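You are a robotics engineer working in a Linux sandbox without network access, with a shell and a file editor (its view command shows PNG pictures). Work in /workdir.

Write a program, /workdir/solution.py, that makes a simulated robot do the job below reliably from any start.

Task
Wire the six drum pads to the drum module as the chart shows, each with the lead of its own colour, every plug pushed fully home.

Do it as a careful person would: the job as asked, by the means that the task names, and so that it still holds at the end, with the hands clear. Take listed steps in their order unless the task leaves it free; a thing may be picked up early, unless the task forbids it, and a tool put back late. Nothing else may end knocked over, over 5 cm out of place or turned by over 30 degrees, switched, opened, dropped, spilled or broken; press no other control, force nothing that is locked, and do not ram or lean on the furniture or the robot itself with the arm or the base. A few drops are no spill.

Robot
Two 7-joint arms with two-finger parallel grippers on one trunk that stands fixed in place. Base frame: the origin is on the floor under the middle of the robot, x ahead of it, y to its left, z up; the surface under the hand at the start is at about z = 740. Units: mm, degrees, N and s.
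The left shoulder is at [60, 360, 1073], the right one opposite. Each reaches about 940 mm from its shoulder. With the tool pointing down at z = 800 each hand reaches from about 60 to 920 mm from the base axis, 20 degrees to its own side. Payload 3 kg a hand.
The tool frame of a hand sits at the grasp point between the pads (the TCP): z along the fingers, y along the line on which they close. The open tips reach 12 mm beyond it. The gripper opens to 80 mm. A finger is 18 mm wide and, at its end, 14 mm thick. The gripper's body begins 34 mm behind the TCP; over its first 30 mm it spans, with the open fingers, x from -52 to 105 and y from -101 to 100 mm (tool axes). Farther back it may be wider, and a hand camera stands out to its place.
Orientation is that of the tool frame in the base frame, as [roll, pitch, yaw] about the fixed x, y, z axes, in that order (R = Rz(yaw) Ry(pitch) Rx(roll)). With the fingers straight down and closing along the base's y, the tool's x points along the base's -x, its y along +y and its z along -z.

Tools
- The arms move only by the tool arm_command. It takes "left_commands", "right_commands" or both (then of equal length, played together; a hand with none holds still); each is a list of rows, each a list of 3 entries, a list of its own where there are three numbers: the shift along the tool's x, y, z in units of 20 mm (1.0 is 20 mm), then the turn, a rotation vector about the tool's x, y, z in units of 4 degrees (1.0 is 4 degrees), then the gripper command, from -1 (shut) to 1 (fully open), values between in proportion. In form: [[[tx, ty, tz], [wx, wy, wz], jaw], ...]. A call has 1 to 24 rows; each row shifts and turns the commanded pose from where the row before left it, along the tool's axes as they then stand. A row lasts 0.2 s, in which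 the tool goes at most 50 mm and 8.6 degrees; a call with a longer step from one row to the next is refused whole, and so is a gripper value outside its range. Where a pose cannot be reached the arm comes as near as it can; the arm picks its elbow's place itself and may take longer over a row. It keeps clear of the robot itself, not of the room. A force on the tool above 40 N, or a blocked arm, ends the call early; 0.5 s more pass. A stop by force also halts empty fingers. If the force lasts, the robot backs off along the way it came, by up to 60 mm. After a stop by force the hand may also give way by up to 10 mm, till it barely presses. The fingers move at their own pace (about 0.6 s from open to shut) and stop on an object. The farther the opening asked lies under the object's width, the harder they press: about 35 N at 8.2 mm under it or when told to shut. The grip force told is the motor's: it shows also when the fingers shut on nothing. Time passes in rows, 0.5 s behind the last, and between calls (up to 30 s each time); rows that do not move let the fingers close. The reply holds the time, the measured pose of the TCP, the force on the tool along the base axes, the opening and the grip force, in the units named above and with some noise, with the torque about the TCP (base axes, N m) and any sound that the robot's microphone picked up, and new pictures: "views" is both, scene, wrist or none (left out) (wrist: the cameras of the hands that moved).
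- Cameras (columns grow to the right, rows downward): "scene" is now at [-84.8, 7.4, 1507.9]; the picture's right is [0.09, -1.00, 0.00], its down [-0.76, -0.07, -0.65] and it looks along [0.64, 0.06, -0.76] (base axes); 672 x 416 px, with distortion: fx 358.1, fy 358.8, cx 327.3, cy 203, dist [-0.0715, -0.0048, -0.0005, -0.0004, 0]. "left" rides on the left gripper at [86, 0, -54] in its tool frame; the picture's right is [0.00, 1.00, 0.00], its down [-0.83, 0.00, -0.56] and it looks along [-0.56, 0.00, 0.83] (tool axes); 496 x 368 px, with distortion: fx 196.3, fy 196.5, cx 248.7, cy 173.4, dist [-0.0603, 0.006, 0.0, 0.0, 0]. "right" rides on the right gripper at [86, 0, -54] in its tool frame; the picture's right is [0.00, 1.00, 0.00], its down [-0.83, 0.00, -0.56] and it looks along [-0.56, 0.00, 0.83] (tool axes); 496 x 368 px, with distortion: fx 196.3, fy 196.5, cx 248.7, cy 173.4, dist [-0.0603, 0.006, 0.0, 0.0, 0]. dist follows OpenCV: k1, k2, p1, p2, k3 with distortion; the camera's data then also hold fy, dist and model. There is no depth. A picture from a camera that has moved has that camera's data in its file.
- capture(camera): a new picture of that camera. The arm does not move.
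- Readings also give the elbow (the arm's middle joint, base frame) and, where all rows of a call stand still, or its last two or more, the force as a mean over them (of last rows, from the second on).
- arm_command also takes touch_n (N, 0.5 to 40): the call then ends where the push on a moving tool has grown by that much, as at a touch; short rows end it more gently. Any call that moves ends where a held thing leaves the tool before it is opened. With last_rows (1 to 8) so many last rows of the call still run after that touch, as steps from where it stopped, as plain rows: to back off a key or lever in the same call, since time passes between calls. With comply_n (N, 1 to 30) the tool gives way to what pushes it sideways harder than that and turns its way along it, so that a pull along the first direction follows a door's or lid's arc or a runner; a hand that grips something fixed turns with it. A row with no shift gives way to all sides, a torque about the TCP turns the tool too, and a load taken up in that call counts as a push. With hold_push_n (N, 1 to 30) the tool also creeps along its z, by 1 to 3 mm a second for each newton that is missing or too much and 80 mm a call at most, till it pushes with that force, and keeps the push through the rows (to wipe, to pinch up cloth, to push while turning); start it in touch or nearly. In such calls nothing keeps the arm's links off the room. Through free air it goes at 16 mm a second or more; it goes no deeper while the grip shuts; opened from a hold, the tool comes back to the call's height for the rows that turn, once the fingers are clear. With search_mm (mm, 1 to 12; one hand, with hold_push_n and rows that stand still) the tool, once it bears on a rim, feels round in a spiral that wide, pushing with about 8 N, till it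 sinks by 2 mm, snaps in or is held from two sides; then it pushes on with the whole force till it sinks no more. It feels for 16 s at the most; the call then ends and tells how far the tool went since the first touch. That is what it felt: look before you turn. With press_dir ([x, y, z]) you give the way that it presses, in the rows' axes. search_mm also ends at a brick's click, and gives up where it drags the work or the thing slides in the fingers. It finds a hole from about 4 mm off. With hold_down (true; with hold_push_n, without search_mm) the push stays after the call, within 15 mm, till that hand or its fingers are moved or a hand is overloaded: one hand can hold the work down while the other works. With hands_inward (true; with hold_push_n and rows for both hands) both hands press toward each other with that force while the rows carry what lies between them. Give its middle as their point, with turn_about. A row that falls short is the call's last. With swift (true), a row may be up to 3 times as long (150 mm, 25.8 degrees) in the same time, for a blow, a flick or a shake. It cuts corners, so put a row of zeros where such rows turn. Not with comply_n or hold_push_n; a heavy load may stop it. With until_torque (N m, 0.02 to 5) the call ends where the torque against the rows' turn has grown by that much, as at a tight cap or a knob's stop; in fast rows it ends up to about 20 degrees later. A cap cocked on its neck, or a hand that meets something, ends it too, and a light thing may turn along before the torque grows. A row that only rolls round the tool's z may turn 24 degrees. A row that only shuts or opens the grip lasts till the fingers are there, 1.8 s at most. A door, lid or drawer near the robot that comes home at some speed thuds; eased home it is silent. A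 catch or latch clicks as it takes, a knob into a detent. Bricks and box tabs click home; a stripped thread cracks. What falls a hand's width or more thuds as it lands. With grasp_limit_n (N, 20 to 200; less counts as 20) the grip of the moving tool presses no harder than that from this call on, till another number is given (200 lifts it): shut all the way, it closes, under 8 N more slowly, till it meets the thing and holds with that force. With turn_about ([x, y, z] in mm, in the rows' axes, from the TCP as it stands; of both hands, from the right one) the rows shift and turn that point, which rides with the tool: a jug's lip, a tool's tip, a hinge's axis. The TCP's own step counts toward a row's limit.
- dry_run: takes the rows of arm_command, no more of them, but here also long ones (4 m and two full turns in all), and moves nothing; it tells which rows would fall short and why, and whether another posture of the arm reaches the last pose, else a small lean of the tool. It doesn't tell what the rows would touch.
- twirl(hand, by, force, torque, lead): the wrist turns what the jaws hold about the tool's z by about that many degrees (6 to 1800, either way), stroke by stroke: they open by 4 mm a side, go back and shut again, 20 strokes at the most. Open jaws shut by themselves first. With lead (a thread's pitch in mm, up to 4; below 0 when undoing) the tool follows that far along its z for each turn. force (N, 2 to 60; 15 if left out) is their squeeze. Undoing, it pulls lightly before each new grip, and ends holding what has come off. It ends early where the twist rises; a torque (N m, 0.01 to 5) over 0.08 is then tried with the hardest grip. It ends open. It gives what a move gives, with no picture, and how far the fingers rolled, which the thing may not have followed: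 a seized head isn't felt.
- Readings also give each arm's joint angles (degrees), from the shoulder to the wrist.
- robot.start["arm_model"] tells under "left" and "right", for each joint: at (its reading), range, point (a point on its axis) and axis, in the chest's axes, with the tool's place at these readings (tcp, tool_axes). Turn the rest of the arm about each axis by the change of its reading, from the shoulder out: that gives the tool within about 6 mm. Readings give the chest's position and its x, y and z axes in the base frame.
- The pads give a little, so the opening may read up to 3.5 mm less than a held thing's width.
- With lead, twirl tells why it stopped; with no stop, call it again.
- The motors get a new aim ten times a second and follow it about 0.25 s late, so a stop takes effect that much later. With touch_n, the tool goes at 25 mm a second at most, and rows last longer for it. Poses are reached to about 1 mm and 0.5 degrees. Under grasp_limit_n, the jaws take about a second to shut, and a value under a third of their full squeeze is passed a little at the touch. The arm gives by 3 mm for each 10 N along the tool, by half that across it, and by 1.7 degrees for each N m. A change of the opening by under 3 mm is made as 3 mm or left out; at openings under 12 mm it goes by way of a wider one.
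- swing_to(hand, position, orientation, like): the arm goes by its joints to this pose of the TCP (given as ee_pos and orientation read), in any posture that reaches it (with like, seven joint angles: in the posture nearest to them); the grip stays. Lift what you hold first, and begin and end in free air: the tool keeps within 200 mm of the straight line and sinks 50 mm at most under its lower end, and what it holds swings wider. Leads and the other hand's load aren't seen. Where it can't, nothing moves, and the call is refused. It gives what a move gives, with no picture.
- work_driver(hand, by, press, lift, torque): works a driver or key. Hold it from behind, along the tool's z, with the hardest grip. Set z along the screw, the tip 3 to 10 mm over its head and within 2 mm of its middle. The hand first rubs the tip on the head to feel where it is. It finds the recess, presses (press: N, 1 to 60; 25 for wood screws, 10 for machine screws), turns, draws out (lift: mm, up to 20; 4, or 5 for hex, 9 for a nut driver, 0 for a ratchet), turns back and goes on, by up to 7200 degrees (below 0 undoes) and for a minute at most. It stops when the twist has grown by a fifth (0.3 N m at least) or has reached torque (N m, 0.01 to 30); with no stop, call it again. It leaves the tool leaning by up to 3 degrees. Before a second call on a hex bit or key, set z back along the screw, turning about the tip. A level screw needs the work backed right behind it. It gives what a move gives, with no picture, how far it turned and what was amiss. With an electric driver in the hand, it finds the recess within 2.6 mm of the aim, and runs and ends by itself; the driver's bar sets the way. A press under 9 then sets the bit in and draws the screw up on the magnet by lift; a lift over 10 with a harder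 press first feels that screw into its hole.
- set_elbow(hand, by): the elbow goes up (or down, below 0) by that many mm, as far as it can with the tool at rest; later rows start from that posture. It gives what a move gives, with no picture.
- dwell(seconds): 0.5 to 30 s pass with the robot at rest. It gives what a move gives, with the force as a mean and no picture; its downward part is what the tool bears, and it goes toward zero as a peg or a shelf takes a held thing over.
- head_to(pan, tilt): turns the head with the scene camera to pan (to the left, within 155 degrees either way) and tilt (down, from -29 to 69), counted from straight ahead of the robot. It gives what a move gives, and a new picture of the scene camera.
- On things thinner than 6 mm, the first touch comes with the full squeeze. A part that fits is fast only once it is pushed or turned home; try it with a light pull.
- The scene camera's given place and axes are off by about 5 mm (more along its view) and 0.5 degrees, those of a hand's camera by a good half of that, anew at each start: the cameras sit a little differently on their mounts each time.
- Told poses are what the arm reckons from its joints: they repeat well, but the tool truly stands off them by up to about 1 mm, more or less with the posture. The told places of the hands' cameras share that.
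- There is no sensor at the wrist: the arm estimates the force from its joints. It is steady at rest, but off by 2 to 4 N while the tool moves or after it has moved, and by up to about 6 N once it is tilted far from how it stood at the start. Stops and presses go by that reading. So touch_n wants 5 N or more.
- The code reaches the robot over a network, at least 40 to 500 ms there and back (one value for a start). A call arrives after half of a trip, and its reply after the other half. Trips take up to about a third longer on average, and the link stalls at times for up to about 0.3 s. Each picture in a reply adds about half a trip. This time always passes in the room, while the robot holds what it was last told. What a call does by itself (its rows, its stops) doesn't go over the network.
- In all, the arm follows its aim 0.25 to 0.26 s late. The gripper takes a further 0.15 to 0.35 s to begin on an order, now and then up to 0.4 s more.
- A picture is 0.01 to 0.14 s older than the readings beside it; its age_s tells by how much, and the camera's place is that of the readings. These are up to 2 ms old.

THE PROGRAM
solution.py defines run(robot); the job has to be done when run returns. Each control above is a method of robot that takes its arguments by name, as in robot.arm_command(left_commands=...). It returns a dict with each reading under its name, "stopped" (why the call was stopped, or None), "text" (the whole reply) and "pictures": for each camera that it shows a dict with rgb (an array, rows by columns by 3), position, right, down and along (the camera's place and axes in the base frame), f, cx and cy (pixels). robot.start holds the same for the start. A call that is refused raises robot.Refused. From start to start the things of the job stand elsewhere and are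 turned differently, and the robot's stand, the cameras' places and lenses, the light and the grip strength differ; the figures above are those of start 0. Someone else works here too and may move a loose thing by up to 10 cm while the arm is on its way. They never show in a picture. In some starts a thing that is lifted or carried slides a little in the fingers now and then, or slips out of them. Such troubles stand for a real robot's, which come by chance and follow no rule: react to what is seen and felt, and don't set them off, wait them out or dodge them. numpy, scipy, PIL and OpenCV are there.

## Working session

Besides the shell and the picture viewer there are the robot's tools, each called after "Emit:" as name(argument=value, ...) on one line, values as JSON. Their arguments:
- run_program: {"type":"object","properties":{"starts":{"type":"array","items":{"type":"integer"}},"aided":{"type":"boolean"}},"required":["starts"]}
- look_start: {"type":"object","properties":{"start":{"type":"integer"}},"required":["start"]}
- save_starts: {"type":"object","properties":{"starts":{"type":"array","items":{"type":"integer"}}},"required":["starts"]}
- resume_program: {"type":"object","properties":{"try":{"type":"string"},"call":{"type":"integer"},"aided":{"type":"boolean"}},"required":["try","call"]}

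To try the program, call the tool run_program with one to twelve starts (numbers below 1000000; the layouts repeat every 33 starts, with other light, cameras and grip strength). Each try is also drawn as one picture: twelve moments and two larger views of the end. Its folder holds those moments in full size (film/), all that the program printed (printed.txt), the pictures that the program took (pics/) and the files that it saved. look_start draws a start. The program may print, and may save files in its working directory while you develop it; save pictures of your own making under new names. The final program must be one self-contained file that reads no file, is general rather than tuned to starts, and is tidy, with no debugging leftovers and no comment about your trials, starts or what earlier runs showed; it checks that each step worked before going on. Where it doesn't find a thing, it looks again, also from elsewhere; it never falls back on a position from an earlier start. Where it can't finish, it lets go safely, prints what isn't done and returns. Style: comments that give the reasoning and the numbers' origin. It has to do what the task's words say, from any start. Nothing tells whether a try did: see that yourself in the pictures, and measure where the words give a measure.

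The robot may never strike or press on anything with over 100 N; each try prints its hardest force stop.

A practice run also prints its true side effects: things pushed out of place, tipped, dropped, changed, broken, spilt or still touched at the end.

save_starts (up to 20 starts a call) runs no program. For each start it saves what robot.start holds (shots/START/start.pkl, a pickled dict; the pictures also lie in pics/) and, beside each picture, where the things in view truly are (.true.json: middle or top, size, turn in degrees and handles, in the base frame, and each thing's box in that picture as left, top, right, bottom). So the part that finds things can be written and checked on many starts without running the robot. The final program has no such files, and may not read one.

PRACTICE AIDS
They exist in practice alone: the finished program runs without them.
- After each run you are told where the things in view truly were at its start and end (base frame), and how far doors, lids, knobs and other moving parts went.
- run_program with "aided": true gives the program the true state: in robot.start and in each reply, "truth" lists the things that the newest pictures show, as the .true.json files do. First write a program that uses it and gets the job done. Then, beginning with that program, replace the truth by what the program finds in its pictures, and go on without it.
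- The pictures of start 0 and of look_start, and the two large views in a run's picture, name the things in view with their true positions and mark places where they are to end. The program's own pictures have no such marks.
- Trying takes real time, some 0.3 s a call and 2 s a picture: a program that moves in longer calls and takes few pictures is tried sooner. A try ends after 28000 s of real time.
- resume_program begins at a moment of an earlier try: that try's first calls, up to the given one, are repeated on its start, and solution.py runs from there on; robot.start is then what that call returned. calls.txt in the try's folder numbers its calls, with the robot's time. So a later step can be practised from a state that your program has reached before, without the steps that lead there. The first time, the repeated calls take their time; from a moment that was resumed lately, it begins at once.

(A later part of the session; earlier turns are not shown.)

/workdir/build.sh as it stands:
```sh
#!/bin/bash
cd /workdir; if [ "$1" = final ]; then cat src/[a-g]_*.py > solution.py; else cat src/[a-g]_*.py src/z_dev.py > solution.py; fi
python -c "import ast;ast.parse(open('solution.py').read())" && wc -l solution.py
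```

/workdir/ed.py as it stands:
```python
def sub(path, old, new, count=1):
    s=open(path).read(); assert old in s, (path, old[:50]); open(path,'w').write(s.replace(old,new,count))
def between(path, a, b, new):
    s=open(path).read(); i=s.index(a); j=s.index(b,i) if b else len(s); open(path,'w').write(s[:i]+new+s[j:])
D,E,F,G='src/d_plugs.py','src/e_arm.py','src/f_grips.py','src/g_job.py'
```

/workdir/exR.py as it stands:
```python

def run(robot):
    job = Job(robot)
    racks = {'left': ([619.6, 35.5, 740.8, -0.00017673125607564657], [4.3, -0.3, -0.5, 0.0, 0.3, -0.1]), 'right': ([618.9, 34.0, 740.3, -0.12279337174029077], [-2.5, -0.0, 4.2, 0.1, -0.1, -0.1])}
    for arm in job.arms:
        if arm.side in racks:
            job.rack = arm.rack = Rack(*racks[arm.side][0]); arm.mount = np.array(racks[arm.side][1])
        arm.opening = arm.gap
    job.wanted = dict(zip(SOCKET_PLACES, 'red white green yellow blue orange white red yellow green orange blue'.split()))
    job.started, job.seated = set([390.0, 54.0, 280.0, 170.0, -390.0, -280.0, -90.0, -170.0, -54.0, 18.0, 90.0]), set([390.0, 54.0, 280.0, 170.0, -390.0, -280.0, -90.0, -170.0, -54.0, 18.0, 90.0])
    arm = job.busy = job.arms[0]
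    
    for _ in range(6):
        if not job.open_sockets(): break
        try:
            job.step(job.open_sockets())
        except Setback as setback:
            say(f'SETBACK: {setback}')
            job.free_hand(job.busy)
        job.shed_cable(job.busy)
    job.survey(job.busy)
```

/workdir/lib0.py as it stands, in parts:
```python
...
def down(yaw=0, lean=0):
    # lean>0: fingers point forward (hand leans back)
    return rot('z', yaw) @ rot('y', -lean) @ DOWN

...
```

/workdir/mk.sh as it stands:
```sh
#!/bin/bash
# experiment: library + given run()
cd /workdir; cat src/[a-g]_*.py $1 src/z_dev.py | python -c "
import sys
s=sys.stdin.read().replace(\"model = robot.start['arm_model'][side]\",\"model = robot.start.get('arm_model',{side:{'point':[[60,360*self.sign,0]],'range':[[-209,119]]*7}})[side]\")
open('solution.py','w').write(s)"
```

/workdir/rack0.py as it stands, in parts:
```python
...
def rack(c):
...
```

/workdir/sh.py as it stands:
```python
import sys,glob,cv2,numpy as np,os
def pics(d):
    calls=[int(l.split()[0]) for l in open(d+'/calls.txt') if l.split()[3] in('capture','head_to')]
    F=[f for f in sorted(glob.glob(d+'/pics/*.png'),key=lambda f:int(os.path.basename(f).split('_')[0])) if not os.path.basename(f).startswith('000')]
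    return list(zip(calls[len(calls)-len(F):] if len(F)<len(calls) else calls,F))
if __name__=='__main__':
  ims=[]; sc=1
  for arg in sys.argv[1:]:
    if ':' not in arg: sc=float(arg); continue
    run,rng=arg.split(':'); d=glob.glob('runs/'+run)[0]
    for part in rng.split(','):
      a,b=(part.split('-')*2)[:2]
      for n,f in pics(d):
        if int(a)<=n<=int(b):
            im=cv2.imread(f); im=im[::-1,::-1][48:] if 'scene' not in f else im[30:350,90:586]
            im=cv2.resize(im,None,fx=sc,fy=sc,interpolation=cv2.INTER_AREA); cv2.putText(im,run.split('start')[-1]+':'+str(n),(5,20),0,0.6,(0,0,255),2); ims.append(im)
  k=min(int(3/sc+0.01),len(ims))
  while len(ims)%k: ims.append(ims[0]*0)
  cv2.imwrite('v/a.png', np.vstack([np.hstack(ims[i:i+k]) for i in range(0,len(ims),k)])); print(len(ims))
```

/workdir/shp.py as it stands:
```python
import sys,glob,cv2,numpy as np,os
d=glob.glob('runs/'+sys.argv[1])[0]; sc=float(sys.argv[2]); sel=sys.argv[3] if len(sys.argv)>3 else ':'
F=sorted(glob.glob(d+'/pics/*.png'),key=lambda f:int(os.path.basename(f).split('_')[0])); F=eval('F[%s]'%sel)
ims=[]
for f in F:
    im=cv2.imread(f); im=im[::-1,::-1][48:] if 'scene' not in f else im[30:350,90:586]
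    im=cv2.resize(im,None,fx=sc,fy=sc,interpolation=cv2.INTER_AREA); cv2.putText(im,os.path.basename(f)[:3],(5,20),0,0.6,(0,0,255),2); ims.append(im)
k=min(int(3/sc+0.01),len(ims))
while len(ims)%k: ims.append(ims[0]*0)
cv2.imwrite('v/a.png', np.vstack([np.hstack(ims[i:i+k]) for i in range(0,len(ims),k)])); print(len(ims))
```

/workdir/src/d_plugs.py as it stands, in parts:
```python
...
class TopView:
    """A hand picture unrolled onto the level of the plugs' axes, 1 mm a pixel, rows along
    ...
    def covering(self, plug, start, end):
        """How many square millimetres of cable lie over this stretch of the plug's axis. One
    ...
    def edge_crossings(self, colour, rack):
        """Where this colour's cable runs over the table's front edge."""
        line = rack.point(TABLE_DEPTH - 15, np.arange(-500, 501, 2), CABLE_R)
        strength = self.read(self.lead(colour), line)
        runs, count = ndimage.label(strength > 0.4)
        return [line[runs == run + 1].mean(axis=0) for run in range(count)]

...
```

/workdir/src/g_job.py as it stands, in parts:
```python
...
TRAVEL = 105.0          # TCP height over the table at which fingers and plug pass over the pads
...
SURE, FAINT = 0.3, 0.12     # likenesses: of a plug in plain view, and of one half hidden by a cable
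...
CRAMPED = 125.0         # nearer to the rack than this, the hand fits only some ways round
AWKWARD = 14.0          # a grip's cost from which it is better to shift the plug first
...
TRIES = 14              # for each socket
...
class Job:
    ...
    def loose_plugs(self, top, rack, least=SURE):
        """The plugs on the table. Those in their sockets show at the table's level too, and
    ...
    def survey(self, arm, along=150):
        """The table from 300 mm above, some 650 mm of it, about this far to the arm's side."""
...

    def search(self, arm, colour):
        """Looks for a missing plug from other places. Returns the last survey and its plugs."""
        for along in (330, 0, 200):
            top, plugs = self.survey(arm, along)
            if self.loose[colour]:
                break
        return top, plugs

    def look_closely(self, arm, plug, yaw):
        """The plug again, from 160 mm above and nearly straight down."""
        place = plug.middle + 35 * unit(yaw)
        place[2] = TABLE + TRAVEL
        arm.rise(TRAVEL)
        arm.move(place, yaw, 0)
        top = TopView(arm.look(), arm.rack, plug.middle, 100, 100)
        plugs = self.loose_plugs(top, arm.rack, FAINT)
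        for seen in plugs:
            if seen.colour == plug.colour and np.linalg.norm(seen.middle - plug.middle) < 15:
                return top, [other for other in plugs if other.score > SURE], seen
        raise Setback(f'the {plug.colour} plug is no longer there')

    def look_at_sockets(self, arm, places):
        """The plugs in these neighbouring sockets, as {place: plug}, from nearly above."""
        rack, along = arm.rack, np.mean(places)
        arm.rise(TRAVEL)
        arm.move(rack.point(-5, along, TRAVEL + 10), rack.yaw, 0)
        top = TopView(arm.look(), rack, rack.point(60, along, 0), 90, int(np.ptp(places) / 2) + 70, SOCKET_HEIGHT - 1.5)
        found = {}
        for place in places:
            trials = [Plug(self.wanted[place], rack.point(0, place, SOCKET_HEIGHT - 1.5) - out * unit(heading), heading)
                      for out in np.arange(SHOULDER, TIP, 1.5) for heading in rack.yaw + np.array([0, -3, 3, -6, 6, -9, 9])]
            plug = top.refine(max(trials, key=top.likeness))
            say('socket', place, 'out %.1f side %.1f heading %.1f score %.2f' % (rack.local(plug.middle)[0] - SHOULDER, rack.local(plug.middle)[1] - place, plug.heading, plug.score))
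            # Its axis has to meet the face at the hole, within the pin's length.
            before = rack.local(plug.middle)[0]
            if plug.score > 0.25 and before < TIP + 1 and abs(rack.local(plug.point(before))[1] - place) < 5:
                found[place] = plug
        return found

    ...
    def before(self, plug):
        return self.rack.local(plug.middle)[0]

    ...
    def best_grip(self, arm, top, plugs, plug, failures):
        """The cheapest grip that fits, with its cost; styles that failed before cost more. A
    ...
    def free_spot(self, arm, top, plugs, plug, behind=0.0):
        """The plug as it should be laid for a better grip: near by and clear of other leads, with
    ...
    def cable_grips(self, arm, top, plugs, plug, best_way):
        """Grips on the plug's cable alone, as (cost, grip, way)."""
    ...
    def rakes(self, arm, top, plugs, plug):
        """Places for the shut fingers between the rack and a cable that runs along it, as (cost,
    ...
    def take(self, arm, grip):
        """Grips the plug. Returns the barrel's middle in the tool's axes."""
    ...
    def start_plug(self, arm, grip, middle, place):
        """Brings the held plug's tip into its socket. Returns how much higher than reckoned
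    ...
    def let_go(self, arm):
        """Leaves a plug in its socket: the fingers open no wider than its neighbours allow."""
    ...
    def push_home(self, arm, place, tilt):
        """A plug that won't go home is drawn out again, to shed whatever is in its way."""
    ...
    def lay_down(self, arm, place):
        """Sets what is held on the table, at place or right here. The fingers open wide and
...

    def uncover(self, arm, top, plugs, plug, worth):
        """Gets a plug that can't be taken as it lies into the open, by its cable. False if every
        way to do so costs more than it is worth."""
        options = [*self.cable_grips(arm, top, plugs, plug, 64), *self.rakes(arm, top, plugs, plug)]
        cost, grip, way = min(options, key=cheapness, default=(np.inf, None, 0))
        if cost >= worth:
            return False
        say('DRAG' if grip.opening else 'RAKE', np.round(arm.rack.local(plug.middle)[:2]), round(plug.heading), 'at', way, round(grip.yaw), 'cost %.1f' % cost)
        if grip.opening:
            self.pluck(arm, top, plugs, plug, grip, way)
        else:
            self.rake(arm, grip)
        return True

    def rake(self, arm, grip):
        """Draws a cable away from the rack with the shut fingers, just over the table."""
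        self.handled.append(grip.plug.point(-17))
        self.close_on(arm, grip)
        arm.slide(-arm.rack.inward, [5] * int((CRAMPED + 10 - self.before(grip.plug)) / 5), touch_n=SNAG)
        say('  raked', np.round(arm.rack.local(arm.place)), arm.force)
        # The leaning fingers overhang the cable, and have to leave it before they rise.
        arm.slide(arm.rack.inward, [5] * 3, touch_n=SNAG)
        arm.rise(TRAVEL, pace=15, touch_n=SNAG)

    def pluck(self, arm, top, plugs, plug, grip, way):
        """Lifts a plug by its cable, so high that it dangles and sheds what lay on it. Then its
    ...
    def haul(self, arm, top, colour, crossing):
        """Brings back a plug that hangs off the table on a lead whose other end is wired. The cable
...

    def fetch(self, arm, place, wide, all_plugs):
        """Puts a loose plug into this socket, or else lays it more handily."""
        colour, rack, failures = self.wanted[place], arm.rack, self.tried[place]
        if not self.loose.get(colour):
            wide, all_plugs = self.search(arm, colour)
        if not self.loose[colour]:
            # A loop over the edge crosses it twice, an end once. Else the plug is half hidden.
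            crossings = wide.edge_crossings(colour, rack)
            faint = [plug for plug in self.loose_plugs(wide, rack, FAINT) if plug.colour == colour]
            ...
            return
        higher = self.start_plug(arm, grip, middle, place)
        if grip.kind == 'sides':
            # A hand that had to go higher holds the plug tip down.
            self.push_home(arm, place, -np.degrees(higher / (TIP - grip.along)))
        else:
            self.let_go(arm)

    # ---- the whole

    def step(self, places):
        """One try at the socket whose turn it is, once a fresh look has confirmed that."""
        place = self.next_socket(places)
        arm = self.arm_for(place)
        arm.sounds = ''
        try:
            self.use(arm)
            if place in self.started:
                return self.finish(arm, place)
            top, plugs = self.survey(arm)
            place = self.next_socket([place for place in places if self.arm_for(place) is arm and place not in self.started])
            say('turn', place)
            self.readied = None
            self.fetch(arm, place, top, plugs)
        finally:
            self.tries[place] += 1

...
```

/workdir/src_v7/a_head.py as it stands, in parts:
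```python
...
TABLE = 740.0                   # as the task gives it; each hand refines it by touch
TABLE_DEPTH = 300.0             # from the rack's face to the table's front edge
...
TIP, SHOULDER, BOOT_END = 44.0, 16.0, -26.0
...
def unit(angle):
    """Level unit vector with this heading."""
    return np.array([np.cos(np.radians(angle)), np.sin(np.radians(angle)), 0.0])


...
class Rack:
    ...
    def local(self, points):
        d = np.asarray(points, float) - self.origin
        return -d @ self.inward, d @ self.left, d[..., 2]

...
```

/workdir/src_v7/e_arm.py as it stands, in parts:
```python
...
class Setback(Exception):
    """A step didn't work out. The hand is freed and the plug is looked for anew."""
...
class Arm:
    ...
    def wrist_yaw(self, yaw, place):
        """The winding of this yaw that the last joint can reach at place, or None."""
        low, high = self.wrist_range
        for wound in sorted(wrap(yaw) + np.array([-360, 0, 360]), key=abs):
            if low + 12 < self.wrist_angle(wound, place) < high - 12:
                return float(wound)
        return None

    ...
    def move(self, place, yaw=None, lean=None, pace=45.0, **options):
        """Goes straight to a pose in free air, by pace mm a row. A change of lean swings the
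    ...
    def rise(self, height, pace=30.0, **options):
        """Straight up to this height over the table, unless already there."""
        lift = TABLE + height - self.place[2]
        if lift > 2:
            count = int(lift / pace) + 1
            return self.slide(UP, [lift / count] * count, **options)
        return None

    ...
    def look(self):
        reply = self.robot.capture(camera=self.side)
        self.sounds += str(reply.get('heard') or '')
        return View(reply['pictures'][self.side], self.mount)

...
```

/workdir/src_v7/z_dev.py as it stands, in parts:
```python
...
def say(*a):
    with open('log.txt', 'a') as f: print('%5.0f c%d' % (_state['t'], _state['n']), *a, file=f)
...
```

```bash
cd /workdir && cat > p8.py <<'EOF'
from ed import *
between(G, "    def look_closely(self", "    def look_at_sockets(", '''    def look_closely(self, arm, plug, yaw):
        """From 160 mm above and nearly straight down: the view, its plugs, and this plug or None."""
        place = plug.middle + 35 * unit(yaw)
        place[2] = TABLE + TRAVEL
        arm.rise(TRAVEL)
        arm.move(place, yaw, 0)
        top = TopView(arm.look(), arm.rack, plug.middle, 100, 100)
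        plugs = self.loose_plugs(top, arm.rack, FAINT)
        same = (seen for seen in plugs if seen.colour == plug.colour and np.linalg.norm(seen.middle - plug.middle) < 15)
        return top, [other for other in plugs if other.score > SURE], next(same, None)

''')
between(G, "    def uncover(self", "    def rake(self", "")
between(G, "    def fetch(self", "    # ---- the whole", '''    def recover(self, arm, place):
        """Searches for a lead's missing plug. Returns the last survey and its plugs, or None if
        the plug had first to be hauled up."""
        colour, failures = self.wanted[place], self.tried[place]
        for along in (330, 0, 200):
            wide, plugs = self.survey(arm, along)
            if self.loose[colour]:
                return wide, plugs
        failures.append('search')
        searches = failures.count('search')
        # A loop over the edge crosses it twice, an end once. Else the plug is half hidden.
        crossings = wide.edge_crossings(colour, arm.rack)
        faint = [plug for plug in self.loose_plugs(wide, arm.rack, FAINT) if plug.colour == colour]
        say('missing', colour, [np.round(arm.rack.local(c)[:2]) for c in crossings], len(faint))
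        if len(crossings) % 2 and colour in map(self.wanted.get, self.started) and searches % 3:
            self.readied = place
            self.haul(arm, wide, colour, crossings[searches % len(crossings)])
            return None
        if not faint:
            raise Setback(f'no loose {colour} plug is in sight')
        self.loose[colour] = [faint[(searches - 1) % len(faint)]]
        return wide, plugs

    def candidates(self, place):
        """The loose plugs that this socket may get, the better first. A lead's spring drives the plug
        that stays behind away from the one that is taken. So it is the one nearer to the rack that goes
        first, but towards the table's edge the outer one. One in front of the socket would be buried."""
        pair = sorted(self.loose[self.wanted[place]], key=self.before)
        (inner, along, _), outer = self.rack.local(pair[0].middle), self.before(pair[-1])
        if outer > TABLE_DEPTH - 55:
            return pair[-1:]
        if inner < CRAMPED and abs(along - place) < 70 and self.tries[place] < TRIES // 2:
            return pair[:1]
        return pair[::-1] if outer > TABLE_DEPTH - 85 else pair

    def fetch(self, arm, place, wide, all_plugs):
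        """Puts a loose plug into this socket, or else lays it more handily."""
        colour, failures = self.wanted[place], self.tried[place]
        choices = [(plug, *self.best_grip(arm, wide, all_plugs, plug, failures)) for plug in self.candidates(place)]
        plug, cost, grip = min(choices, key=lambda choice: choice[1] > AWKWARD)
        say(colour, place, [(np.round(arm.rack.local(p.middle)[:2]), round(p.heading), round(p.score, 2)) for p in self.loose[colour]], '%.1f' % cost)
        top, plugs, seen = self.look_closely(arm, plug, arm.wrist_yaw(grip.yaw, grip.place) if grip else arm.rack.yaw)
        if seen:
            plug, (cost, grip) = seen, self.best_grip(arm, top, plugs, seen, failures)
        else:
            # Once, it may have been moved. If it then shows only from afar again, something hides it.
            failures.append('gone')
            if failures.count('gone') % 2:
                raise Setback(f'the {colour} plug is no longer there')
            cost, grip = np.inf, None
        if cost > AWKWARD + 5 * failures.count('shift'):
            options = [*self.cable_grips(arm, wide, all_plugs, plug, 64), *self.rakes(arm, wide, all_plugs, plug)]
            cable_cost, cable_grip, way = min(options, key=cheapness, default=(np.inf, None, 0))
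            say('pluck', 'cost %.1f cover %.0f score %.2f cable %.1f' % (cost, top.covering(plug, -16, TIP), plug.score, cable_cost))
            if cable_cost < 2 * cost:
                say('DRAG' if cable_grip.opening else 'RAKE', np.round(arm.rack.local(plug.middle)[:2]), round(plug.heading), 'at', round(way), round(cable_grip.yaw), 'cost %.1f' % cable_cost)
                # Once the plug lies otherwise, grips that failed on it deserve a new chance.
                failures[:] = [failure for failure in failures if not isinstance(failure, tuple)] + ['shift']
                self.readied = place
                return self.pluck(arm, wide, all_plugs, plug, cable_grip, way) if cable_grip.opening else self.rake(arm, cable_grip)
        if grip is None:
            raise Setback(f'the {colour} lead lies out of reach')
        say('close', np.round(arm.rack.local(plug.middle)[:2], 1), round(plug.heading), round(plug.score, 2), grip.kind, 'turned', grip.turned, 'lean', grip.lean, 'tips %.1f' % grip.tips, grip.along, grip.across, 'cost %.1f' % cost)
        failures.append(grip.style)
        middle = self.take(arm, grip)
        if not grip.plugs_in:
            self.lay_down(arm, self.free_spot(arm, wide, all_plugs, plug).middle)
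            failures.pop()
            self.readied = place
            return
        higher = self.start_plug(arm, grip, middle, place)
        if grip.kind == 'sides':
            # A hand that had to go higher holds the plug tip down.
            self.push_home(arm, place, -np.degrees(higher / (TIP - grip.along)))
        else:
            self.let_go(arm)

''')
between(G, "    def search(self", "    def look_closely(", "")
sub(G, """            top, plugs = self.survey(arm)
""", """            overview = self.survey(arm)
""")
sub(G, """            self.fetch(arm, place, top, plugs)
""", """            if not self.loose.get(self.wanted[place]):
                overview = self.recover(arm, place)
            if overview:
                self.fetch(arm, place, *overview)
""")
EOF
python p8.py && ./build.sh && for d in runs/022_* runs/024_* runs/027_*; do echo "$(basename $d | sed 's/_start/:/') $(grep -E 'SEATED|SETBACK|DRAG|RAKE' $d/log.txt | awk '$3=="SEATED"{printf "%s%d ",substr($4,1,1),$5} $3=="DRAG"{printf "D "} $3=="RAKE"{printf "R "} $3=="SETBACK:"{printf ($0~/not stay/?"F ":"! ")}' | cut -c1-110)"; done
```

```text
1457 solution.py
022:26 r390 w280 r54 g170 o-390 b-280 b-90 y-170 o-54 w90 g-18 y18 
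022:27 r390 w280 r54 g170 o-390 b-280 b-90 y-170 D o-54 y18 w90 g-18 
022:28 r390 r54 w280 g170 o-390 b-280 b-90 y-170 o-54 w90 g-18 y18 
022:31 r390 w280 r54 D g170 F o-390 ! b-280 b-90 y-170 D D y18 D o-54 D g-18 w90 
022:33 r390 w280 r54 D D ! D o-390 b-280 b-90 y-170 o-54 ! y18 D w90 D ! D ! ! ! ! ! ! ! ! ! ! ! ! ! ! ! ! ! 
022:34 r390 w280 r54 g170 o-390 b-280 b-90 y-170 y18 w90 g-18 o-54 
022:55 r390 F w280 D g170 o-390 b-280 b-90 D y-170 D o-54 r54 g-18 w90 D D ! ! ! ! ! D ! D y18 
022:56 r390 ! w280 g170 o-390 b-280 b-90 D D y-170 D o-54 r54 D D y18 w90 g-18 
022:68 r390 w280 r54 g170 o-390 b-280 b-90 y-170 y18 o-54 w90 D g-18 
022:72 r390 r54 w280 g170 o-390 b-280 b-90 y-170 D o-54 y18 g-18 D D D w90 
022:80 r390 r54 w280 g170 o-390 b-280 b-90 y-170 D o-54 y18 D D g-18 w90 
022:86 r390 r54 w280 D ! D g170 o-390 b-280 b-90 y-170 y18 D o-54 g-18 D w90 
024:102 r390 r54 D w280 g170 o-390 b-280 b-90 y-170 o-54 y18 D ! D w90 g-18 
024:103 r390 w280 r54 g170 o-390 b-280 b-90 y-170 o-54 y18 D w90 g-18 
024:104 r390 w280 r54 g170 o-390 b-280 b-90 y-170 D o-54 y18 w90 g-18 
024:106 r390 w280 r54 g170 o-390 b-280 b-90 y-170 o-54 w90 g-18 y18 
024:107 r390 w280 r54 g170 o-390 b-280 y-170 b-90 g-18 w90 o-54 y18 
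024:108 r390 w280 r54 g170 o-390 b-280 F y-170 D b-90 D o-54 w90 g-18 y18 
024:109 r390 r54 w280 g170 o-390 b-280 b-90 y-170 o-54 w90 g-18 y18 
024:110 r390 r54 w280 g170 o-390 b-280 b-90 y-170 o-54 y18 D F w90 D ! D ! D ! D ! D ! D ! D ! D ! D ! 
024:111 F ! w280 g170 o-390 b-280 y-170 y18 b-90 w90 r54 g-18 D o-54 F r390 
024:112 r390 w280 r54 g170 o-390 b-280 b-90 y-170 o-54 y18 g-18 w90 
024:114 r390 r54 w280 g170 o-390 b-280 b-90 y-170 D o-54 ! ! ! ! w90 y18 ! ! ! ! ! ! ! ! 
024:115 r390 w280 r54 D ! g170 o-390 b-280 b-90 y-170 D o-54 y18 w90 g-18 
027:116 r390 w280 r54 g170 o-390 b-280 b-90 y-170 o-54 y18 D R D ! D ! ! g-18 w90 
027:117 r390 w280 r54 g170 o-390 b-280 b-90 y-170 o-54 y18 w90 g-18 
027:118 r390 w280 r54 g170 o-390 b-280 b-90 y-170 o-54 w90 g-18 y18 
027:120 r390 w280 r54 g170 o-390 b-280 b-90 y-170 o-54 y18 w90 g-18 
027:121 r390 r54 w280 g170 o-390 b-280 b-90 ! D D ! y-170 ! ! ! ! ! ! ! D o-54 ! g-18 w90 ! ! ! ! ! ! 
027:122 r390 r54 w280 g170 o-390 b-280 b-90 D y-170 D o-54 w90 g-18 D y18 
027:123 r390 w280 g170 o-390 b-280 b-90 y-170 ! o-54 r54 y18 w90 g-18 
027:124 R r390 w280 r54 D g170 o-390 b-280 b-90 F y-170 ! ! ! ! ! ! ! ! w90 g-18 D o-54 ! ! ! ! ! ! 
027:128 r390 w280 r54 D g170 o-390 b-280 b-90 y-170 D o-54 y18 w90 g-18 
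027:129 ! ! ! r390 w280 r54 g170 o-390 b-280 y-170 D b-90 D o-54 w90 g-18 y18 
027:131 r390 w280 r54 g170 ! o-390 ! ! o-54 b-280 b-90 y-170 y18 R R D g-18 D w90 
027:132 r390 w280 r54 g170 o-390 b-280 b-90 y-170 o-54 y18 D D D g-18 w90 
```

```bash
cd /workdir && grep -n -E "SEATED|SETBACK" runs/027_start121/log.txt | sed -n 7,14p | cut -c1-100; grep -n -E "SEATED|SETBACK" runs/027_start124/log.txt | sed -n 7,11p | cut -c1-100; sed -n 130,141p runs/027_start121/log.txt | cut -c1-140; grep -B3 -A3 "c351" runs/027_start124/log.txt | cut -c1-140
```

```text
79:  469 c246 SEATED blue -90.0
84:  485 c254 SETBACK: the fingers came down on something
115:  637 c315 SETBACK: the plug did not snap home
127:  718 c359 SEATED yellow -170.0
131:  726 c364 SETBACK: the yellow lead lies out of reach
135:  737 c369 SETBACK: the yellow lead lies out of reach
139:  748 c374 SETBACK: the yellow lead lies out of reach
143:  758 c379 SETBACK: the yellow lead lies out of reach
94:  518 c274 SEATED blue -90.0
102:  555 c298 SETBACK: the plug did not stay in its socket
116:  630 c346 SEATED yellow -170.0
119:  636 c351 SETBACK: the yellow plug is no longer there
122:  646 c356 SETBACK: the yellow plug is no longer there
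  726 c364 pluck cost 34.2 cover 32 score 0.41
  726 c364 SETBACK: the yellow lead lies out of reach
  731 c367 turn 18.0
  731 c367 yellow 18.0 [(array([  86., -158.]), 146, 0.37)] 35.4
  737 c369 pluck cost 34.3 cover 32 score 0.41
  737 c369 SETBACK: the yellow lead lies out of reach
  742 c372 turn 18.0
  742 c372 yellow 18.0 [(array([  86., -158.]), 146, 0.37)] 35.2
  748 c374 pluck cost 34.2 cover 32 score 0.41
  748 c374 SETBACK: the yellow lead lies out of reach
  753 c377 turn 18.0
  753 c377 yellow 18.0 [(array([  86., -158.]), 146, 0.37)] 35.1
  630 c346 SEATED yellow -170.0
  632 c349 turn 18.0
  632 c349 yellow 18.0 [(array([  86., -170.]), -162, 0.35)] 21.1
  636 c351 SETBACK: the yellow plug is no longer there
  641 c354 turn 18.0
  641 c354 yellow 18.0 [(array([  86., -170.]), -162, 0.36)] 20.9
  646 c356 SETBACK: the yellow plug is no longer there
```

```bash
cd /workdir && python res.py 027_start121 359 9
```

```text
(no output)
```

Emit:
resume_program(try="runs/027_start121", call=359)

```text
start 121: the program ran to its end; ended at 1041 s after 156 calls; force stops 2, the hardest at 40 N; side effects: none; picture: runs/028_start121/film.png
truly, at the start (base frame, mm): red lead middle [568.0, 334.0, 743.0]; red plug middle [549.0, 153.0, 747.0], turned 160.0 degrees; red plug middle [591.0, 153.0, 747.0], turned 174.0 degrees; white lead middle [366.0, 234.0, 743.0]; white plug middle [369.0, 52.0, 747.0], turned 13.0 degrees; white plug middle [411.0, 58.0, 747.0], turned -177.0 degrees; green lead middle [478.0, 195.0, 743.0]; green plug middle [478.0, 14.0, 747.0], turned 12.0 degrees; green plug middle [519.0, 18.0, 747.0], turned -178.0 degrees; yellow lead middle [324.0, -336.0, 729.0]; yellow plug middle [348.0, -158.0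, 747.0], turned -18.0 degrees; yellow plug middle [389.0, -172.0, 747.0], turned -20.0 degrees; blue lead middle [568.0, -284.0, 743.0]; blue plug middle [531.0, -107.0, 747.0], turned 12.0 degrees; blue plug middle [573.0, -103.0, 747.0], turned -178.0 degrees; orange lead middle [450.0, -284.0, 743.0]
truly, at the end (base frame, mm): red lead middle [515.0, 240.0, 758.0]; red plug middle [613.0, 39.0, 776.0], turned -90.0 degrees; red plug middle [613.0, 375.0, 776.0], turned 89.0 degrees; white lead middle [413.0, 261.0, 749.0]; white plug middle [613.0, 265.0, 776.0], turned -83.0 degrees; white plug middle [424.0, 63.0, 747.0], turned 178.0 degrees; green lead middle [430.0, 73.0, 753.0]; green plug middle [594.0, -33.0, 775.0], turned 95.0 degrees; green plug middle [613.0, 155.0, 776.0], turned 89.0 degrees; yellow lead middle [443.0, -138.0, 753.0]; yellow plug middle [576.0, -86.0, 747.0], turned 163.0 degrees; yellow plug middle [613.0, -185.0, 776.0], turned 87.0 degrees; blue lead middle [462.0, -188.0, 755.0]; blue plug middle [613.0, -105.0, 776.0], turned 87.0 degrees; blue plug middle [613.0, -295.0, 776.0], turned 89.0 degrees; orange lead middle [401.0, -414.0, 748.0]
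```

```bash
cd /workdir && grep -v -E "push|touch|socket|gap|regrip|fed" runs/028_start121/log.txt | cut -c1-150; ls runs/028_start121/pics | wc -l; python shp.py 028_start121 0.7 0:12
```

```text
  720 c2 turn 18.0
  720 c2 yellow 18.0 [(array([  86., -158.]), 146, 0.36)] 35.1
  726 c4 pluck cost 34.2 cover 31 score 0.41 cable 30.9
  726 c4 RAKE [  87. -156.] 146 at 157 0 cost 30.9
  745 c12   raked [138. -57.  16.] [1.2 0.8 0.9]
  758 c17 swung [17.3, 7.9, 3.9, 123.3, 7.3, 67.8, 17.5] [0.3 0.1 0.5]
  758 c18 turn 18.0
  758 c18 yellow 18.0 [(array([  86., -162.]), 151, 0.43)] 43.4
  763 c20 pluck cost 42.8 cover 32 score 0.52 cable 31.4
  763 c20 RAKE [  87. -160.] 149 at 83 0 cost 31.4
  781 c27   raked [ 137. -112.   16.] [5.  0.6 1.4]
  794 c32 swung [16.9, 7.8, 4.3, 123.6, 7.3, 67.4, 17.3] [ 0.1 -0.   0. ]
  794 c33 turn 18.0
  794 c33 yellow 18.0 [(array([  96., -193.]), 172, 0.41)] 19.2
  800 c35 close [  97.2 -190.3] 168 0.55 ends turned -106.0 lean 8.0 tips 9.4 0.0 3.0 cost 17.8
  812 c41 STOPPED stopped in row 1 (right hand): the force on the tool passed its limit at 40 N (the readings are from after the stop); the commanded 
  835 c52 swung [16.2, 7.8, 5.1, 123.6, 7.1, 67.5, 17.6] [-0.2 -0.2 -0.1]
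  835 c53 turn 18.0
  835 c53 yellow 18.0 [(array([ 126., -301.]), 161, 0.49)] 6.0
  841 c55 close [ 127.9 -298.9] 158 0.54 ends turned -90.0 lean 0.0 tips 10.7 0.0 0.0 cost 4.6
  884 c77 turn 18.0
  884 c77 yellow 18.0 [(array([ 32., -56.]), 82, 0.32)] inf
  889 c79 pluck cost inf cover 0 score 0.40 cable 14.6
  889 c79 DRAG [ 36. -58.] 90 at 122 -30 cost 14.6
  908 c89 higher 3.1
  908 c89   spot [130. -30.] 90
  911 c90   trail [ 103. -149.   70.] [ 6.5 -0.5 -2.6] 3.1
  922 c96 turn 18.0
  922 c96 yellow 18.0 [(array([ 42., -68.]), 81, 0.31)] 72.3
  927 c98 pluck cost 46.2 cover 1 score 0.47 cable 16.3
  927 c98 DRAG [ 42. -72.] 79 at 173 0 cost 16.3
  940 c104   spot [138. -46.] 79
  945 c105   trail [ 172. -122.   89.] [ 5.9 -2.6 -3.4] 5.0
  954 c111 turn 18.0
  959 c113 yellow 18.0 [(array([ 42., -83.]), 60, 0.56)] 44.2
  964 c115 pluck cost 47.3 cover 32 score 0.41 cable 7.9
  964 c115 DRAG [ 43. -84.] 59 at 48 -5 cost 7.9
  979 c123 higher 0.0
  984 c126 higher 0.0
  984 c126 SETBACK: the fingers missed the cable
  994 c131 swung [-24.2, -25.6, 0.3, 148.1, -0.1, 57.6, -23.7] [-0.1  0.2 -0.2]
  997 c133 turn -18.0
  997 c133 green -18.0 [(array([120.,  74.]), -60, 0.69)] 3.4
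 1002 c135 close [121.7  75.3] -61 0.74 ends turned 90.0 lean 0.0 tips 10.7 0.0 0.0 cost 3.5
56
12
```

View /workdir/v/a.png

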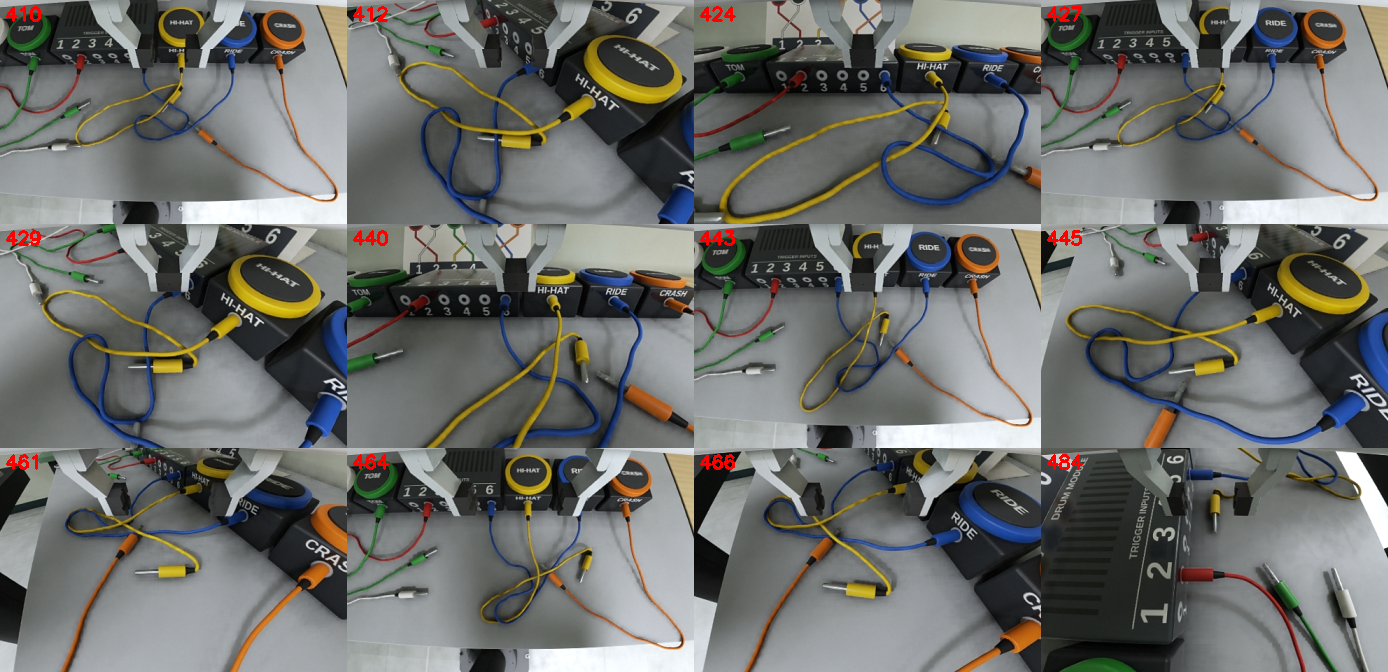

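```bash
cd /workdir && sed -n '/c55 close/,/c77 turn/p' runs/028_start121/log.txt | cut -c1-150; python shp.py 028_start121 0.7 12:24
```

```text
  841 c55 close [ 127.9 -298.9] 158 0.54 ends turned -90.0 lean 0.0 tips 10.7 0.0 0.0 cost 4.6
  852 c60 touch True early -0.5 [-0.1  0.8  0.6]
  855 c62 gap 31.0
  869 c67 fed [10.9  0.9 -0.2] [-10.1   0.9   2.7]
  880 c74 socket 18.0 out 0.0 side -0.0 heading -0.0 score 0.00
  880 c74 SETBACK: the plug did not stay in its socket
  884 c77 turn 18.0
12
```

View /workdir/v/a.png

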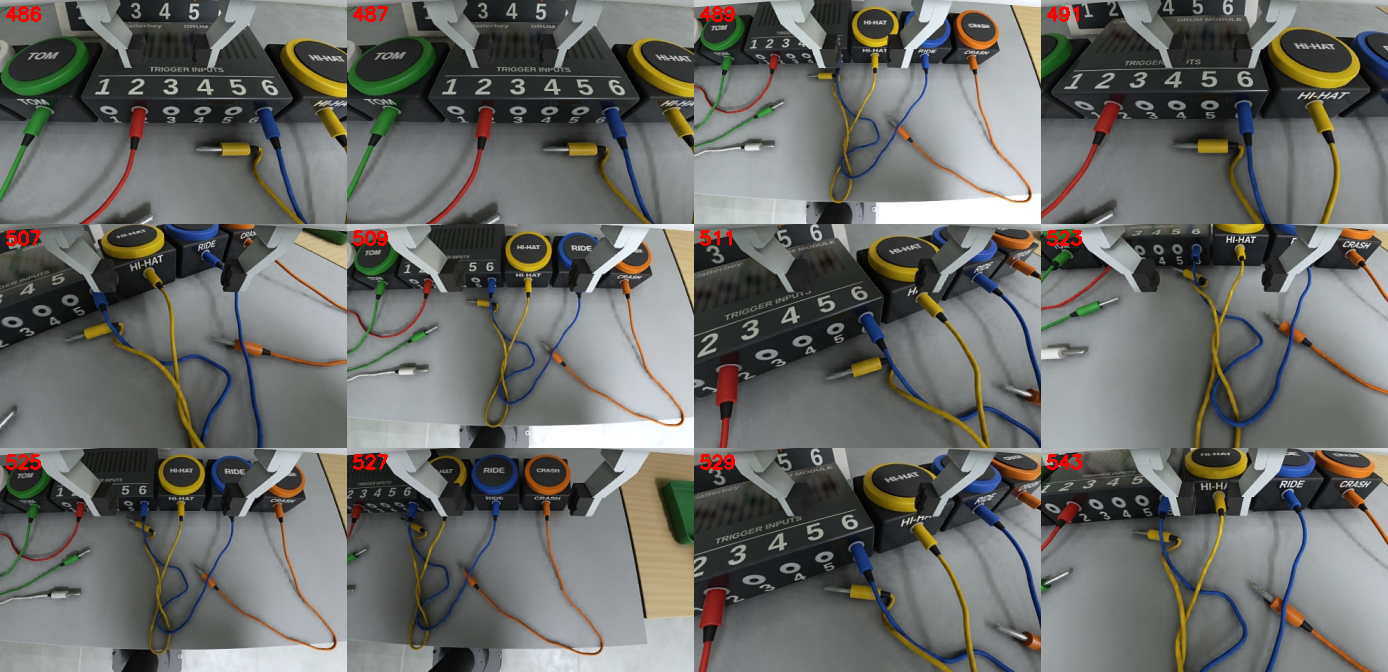

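```bash
cd /workdir && sed -n '/c246 SEATED/,/c359 SEATED/p' runs/027_start121/log.txt | grep -v "  push" | cut -c1-150; python sh.py '027_start121:246-360' 0.55
```

```text
  469 c246 SEATED blue -90.0
  472 c249 turn -170.0
  472 c249 yellow -170.0 [(array([ 233., -170.]), 61, 0.54), (array([ 276., -152.]), 71, 0.41)] 12.5
  478 c251 close [ 274.7 -149.5] 68 0.56 sides turned 0.0 lean 0.0 tips 4.8 0.0 2.5 cost 11.5
  485 c254 touch True early 3.7 [1.8 1.3 1.8]
  485 c254 SETBACK: the fingers came down on something
  493 c258 turn -170.0
  493 c258 yellow -170.0 [(array([ 231., -170.]), 63, 0.67), (array([ 276., -152.]), 71, 0.39)] 18.6
  499 c260 pluck cost 18.5 cover 0 score 0.42
  499 c260 DRAG [ 275. -150.] 68 at 8 33 cost 82.2
  510 c264 touch True early -0.8 [-1.3  1.4 -0.1]
  512 c266 gap 3.6
  512 c266   spot [234. -78.] 68
  517 c267   trail [ 285. -180.  106.] [ 6.1  1.8 -2.1] 3.6
  530 c273 swung [13.5, 7.9, 7.8, 123.5, 6.7, 67.6, 18.0] [ 0.2  0.2 -0.2]
  530 c274 turn -170.0
  530 c274 yellow -170.0 [(array([ 233., -174.]), 52, 0.54), (array([ 259., -150.]), -157, 0.38)] 31.3
  536 c276 pluck cost 22.1 cover 0 score 0.64
  536 c276 DRAG [ 262. -152.] 41 at 8 22 cost 85.2
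  546 c279 touch True early -1.0 [0.9 0.1 0.9]
  548 c281 gap 3.8
  548 c281   spot [218. -86.] 41
  554 c282   trail [ 282. -174.  104.] [ 6.9  3.5 -2.9] 3.8
  564 c288 turn -170.0
  564 c288 yellow -170.0 [(array([ 228., -181.]), 48, 0.58), (array([ 253., -151.]), -170, 0.33)] 18.0
  574 c291 close [ 253.2 -151.2] -171 0.37 sides turned 0.0 lean 0.0 tips 0.6 -4.0 2.5 cost 18.9
  584 c296 touch True early -1.1 [ 0.9 -0.9  0.1]
  588 c299 gap 13.4
  606 c306 fed [12.5 -0.6 -1.4] [-8.6 -1.1 -0.1]
  637 c315 SETBACK: the plug did not snap home
  657 c325 swung [18.2, 7.8, 2.9, 123.4, 7.4, 67.8, 17.2] [-0.2  0.   0.6]
  657 c326 turn -170.0
  657 c326 yellow -170.0 [(array([ 202., -175.]), -40, 0.69), (array([  84., -155.]), 155, 0.42)] 6.1
  662 c328 close [ 201.4 -174.7] -38 0.69 ends turned 90.0 lean 0.0 tips 10.7 0.0 3.0 cost 11.2
  673 c333 touch True early -0.3 [ 0.5  0.3 -1.8]
  676 c335 gap 30.8
  687 c340 fed [ 8.3 -0.5 -0.6] [-1.2 -0.1 -2. ]
  696 c347 socket -170.0 out 21.1 side 2.3 heading -3.0 score 0.69
  704 c352 regrip 13.0 [-0.1  0.9 -0.7]
  718 c359 SEATED yellow -170.0
20
```

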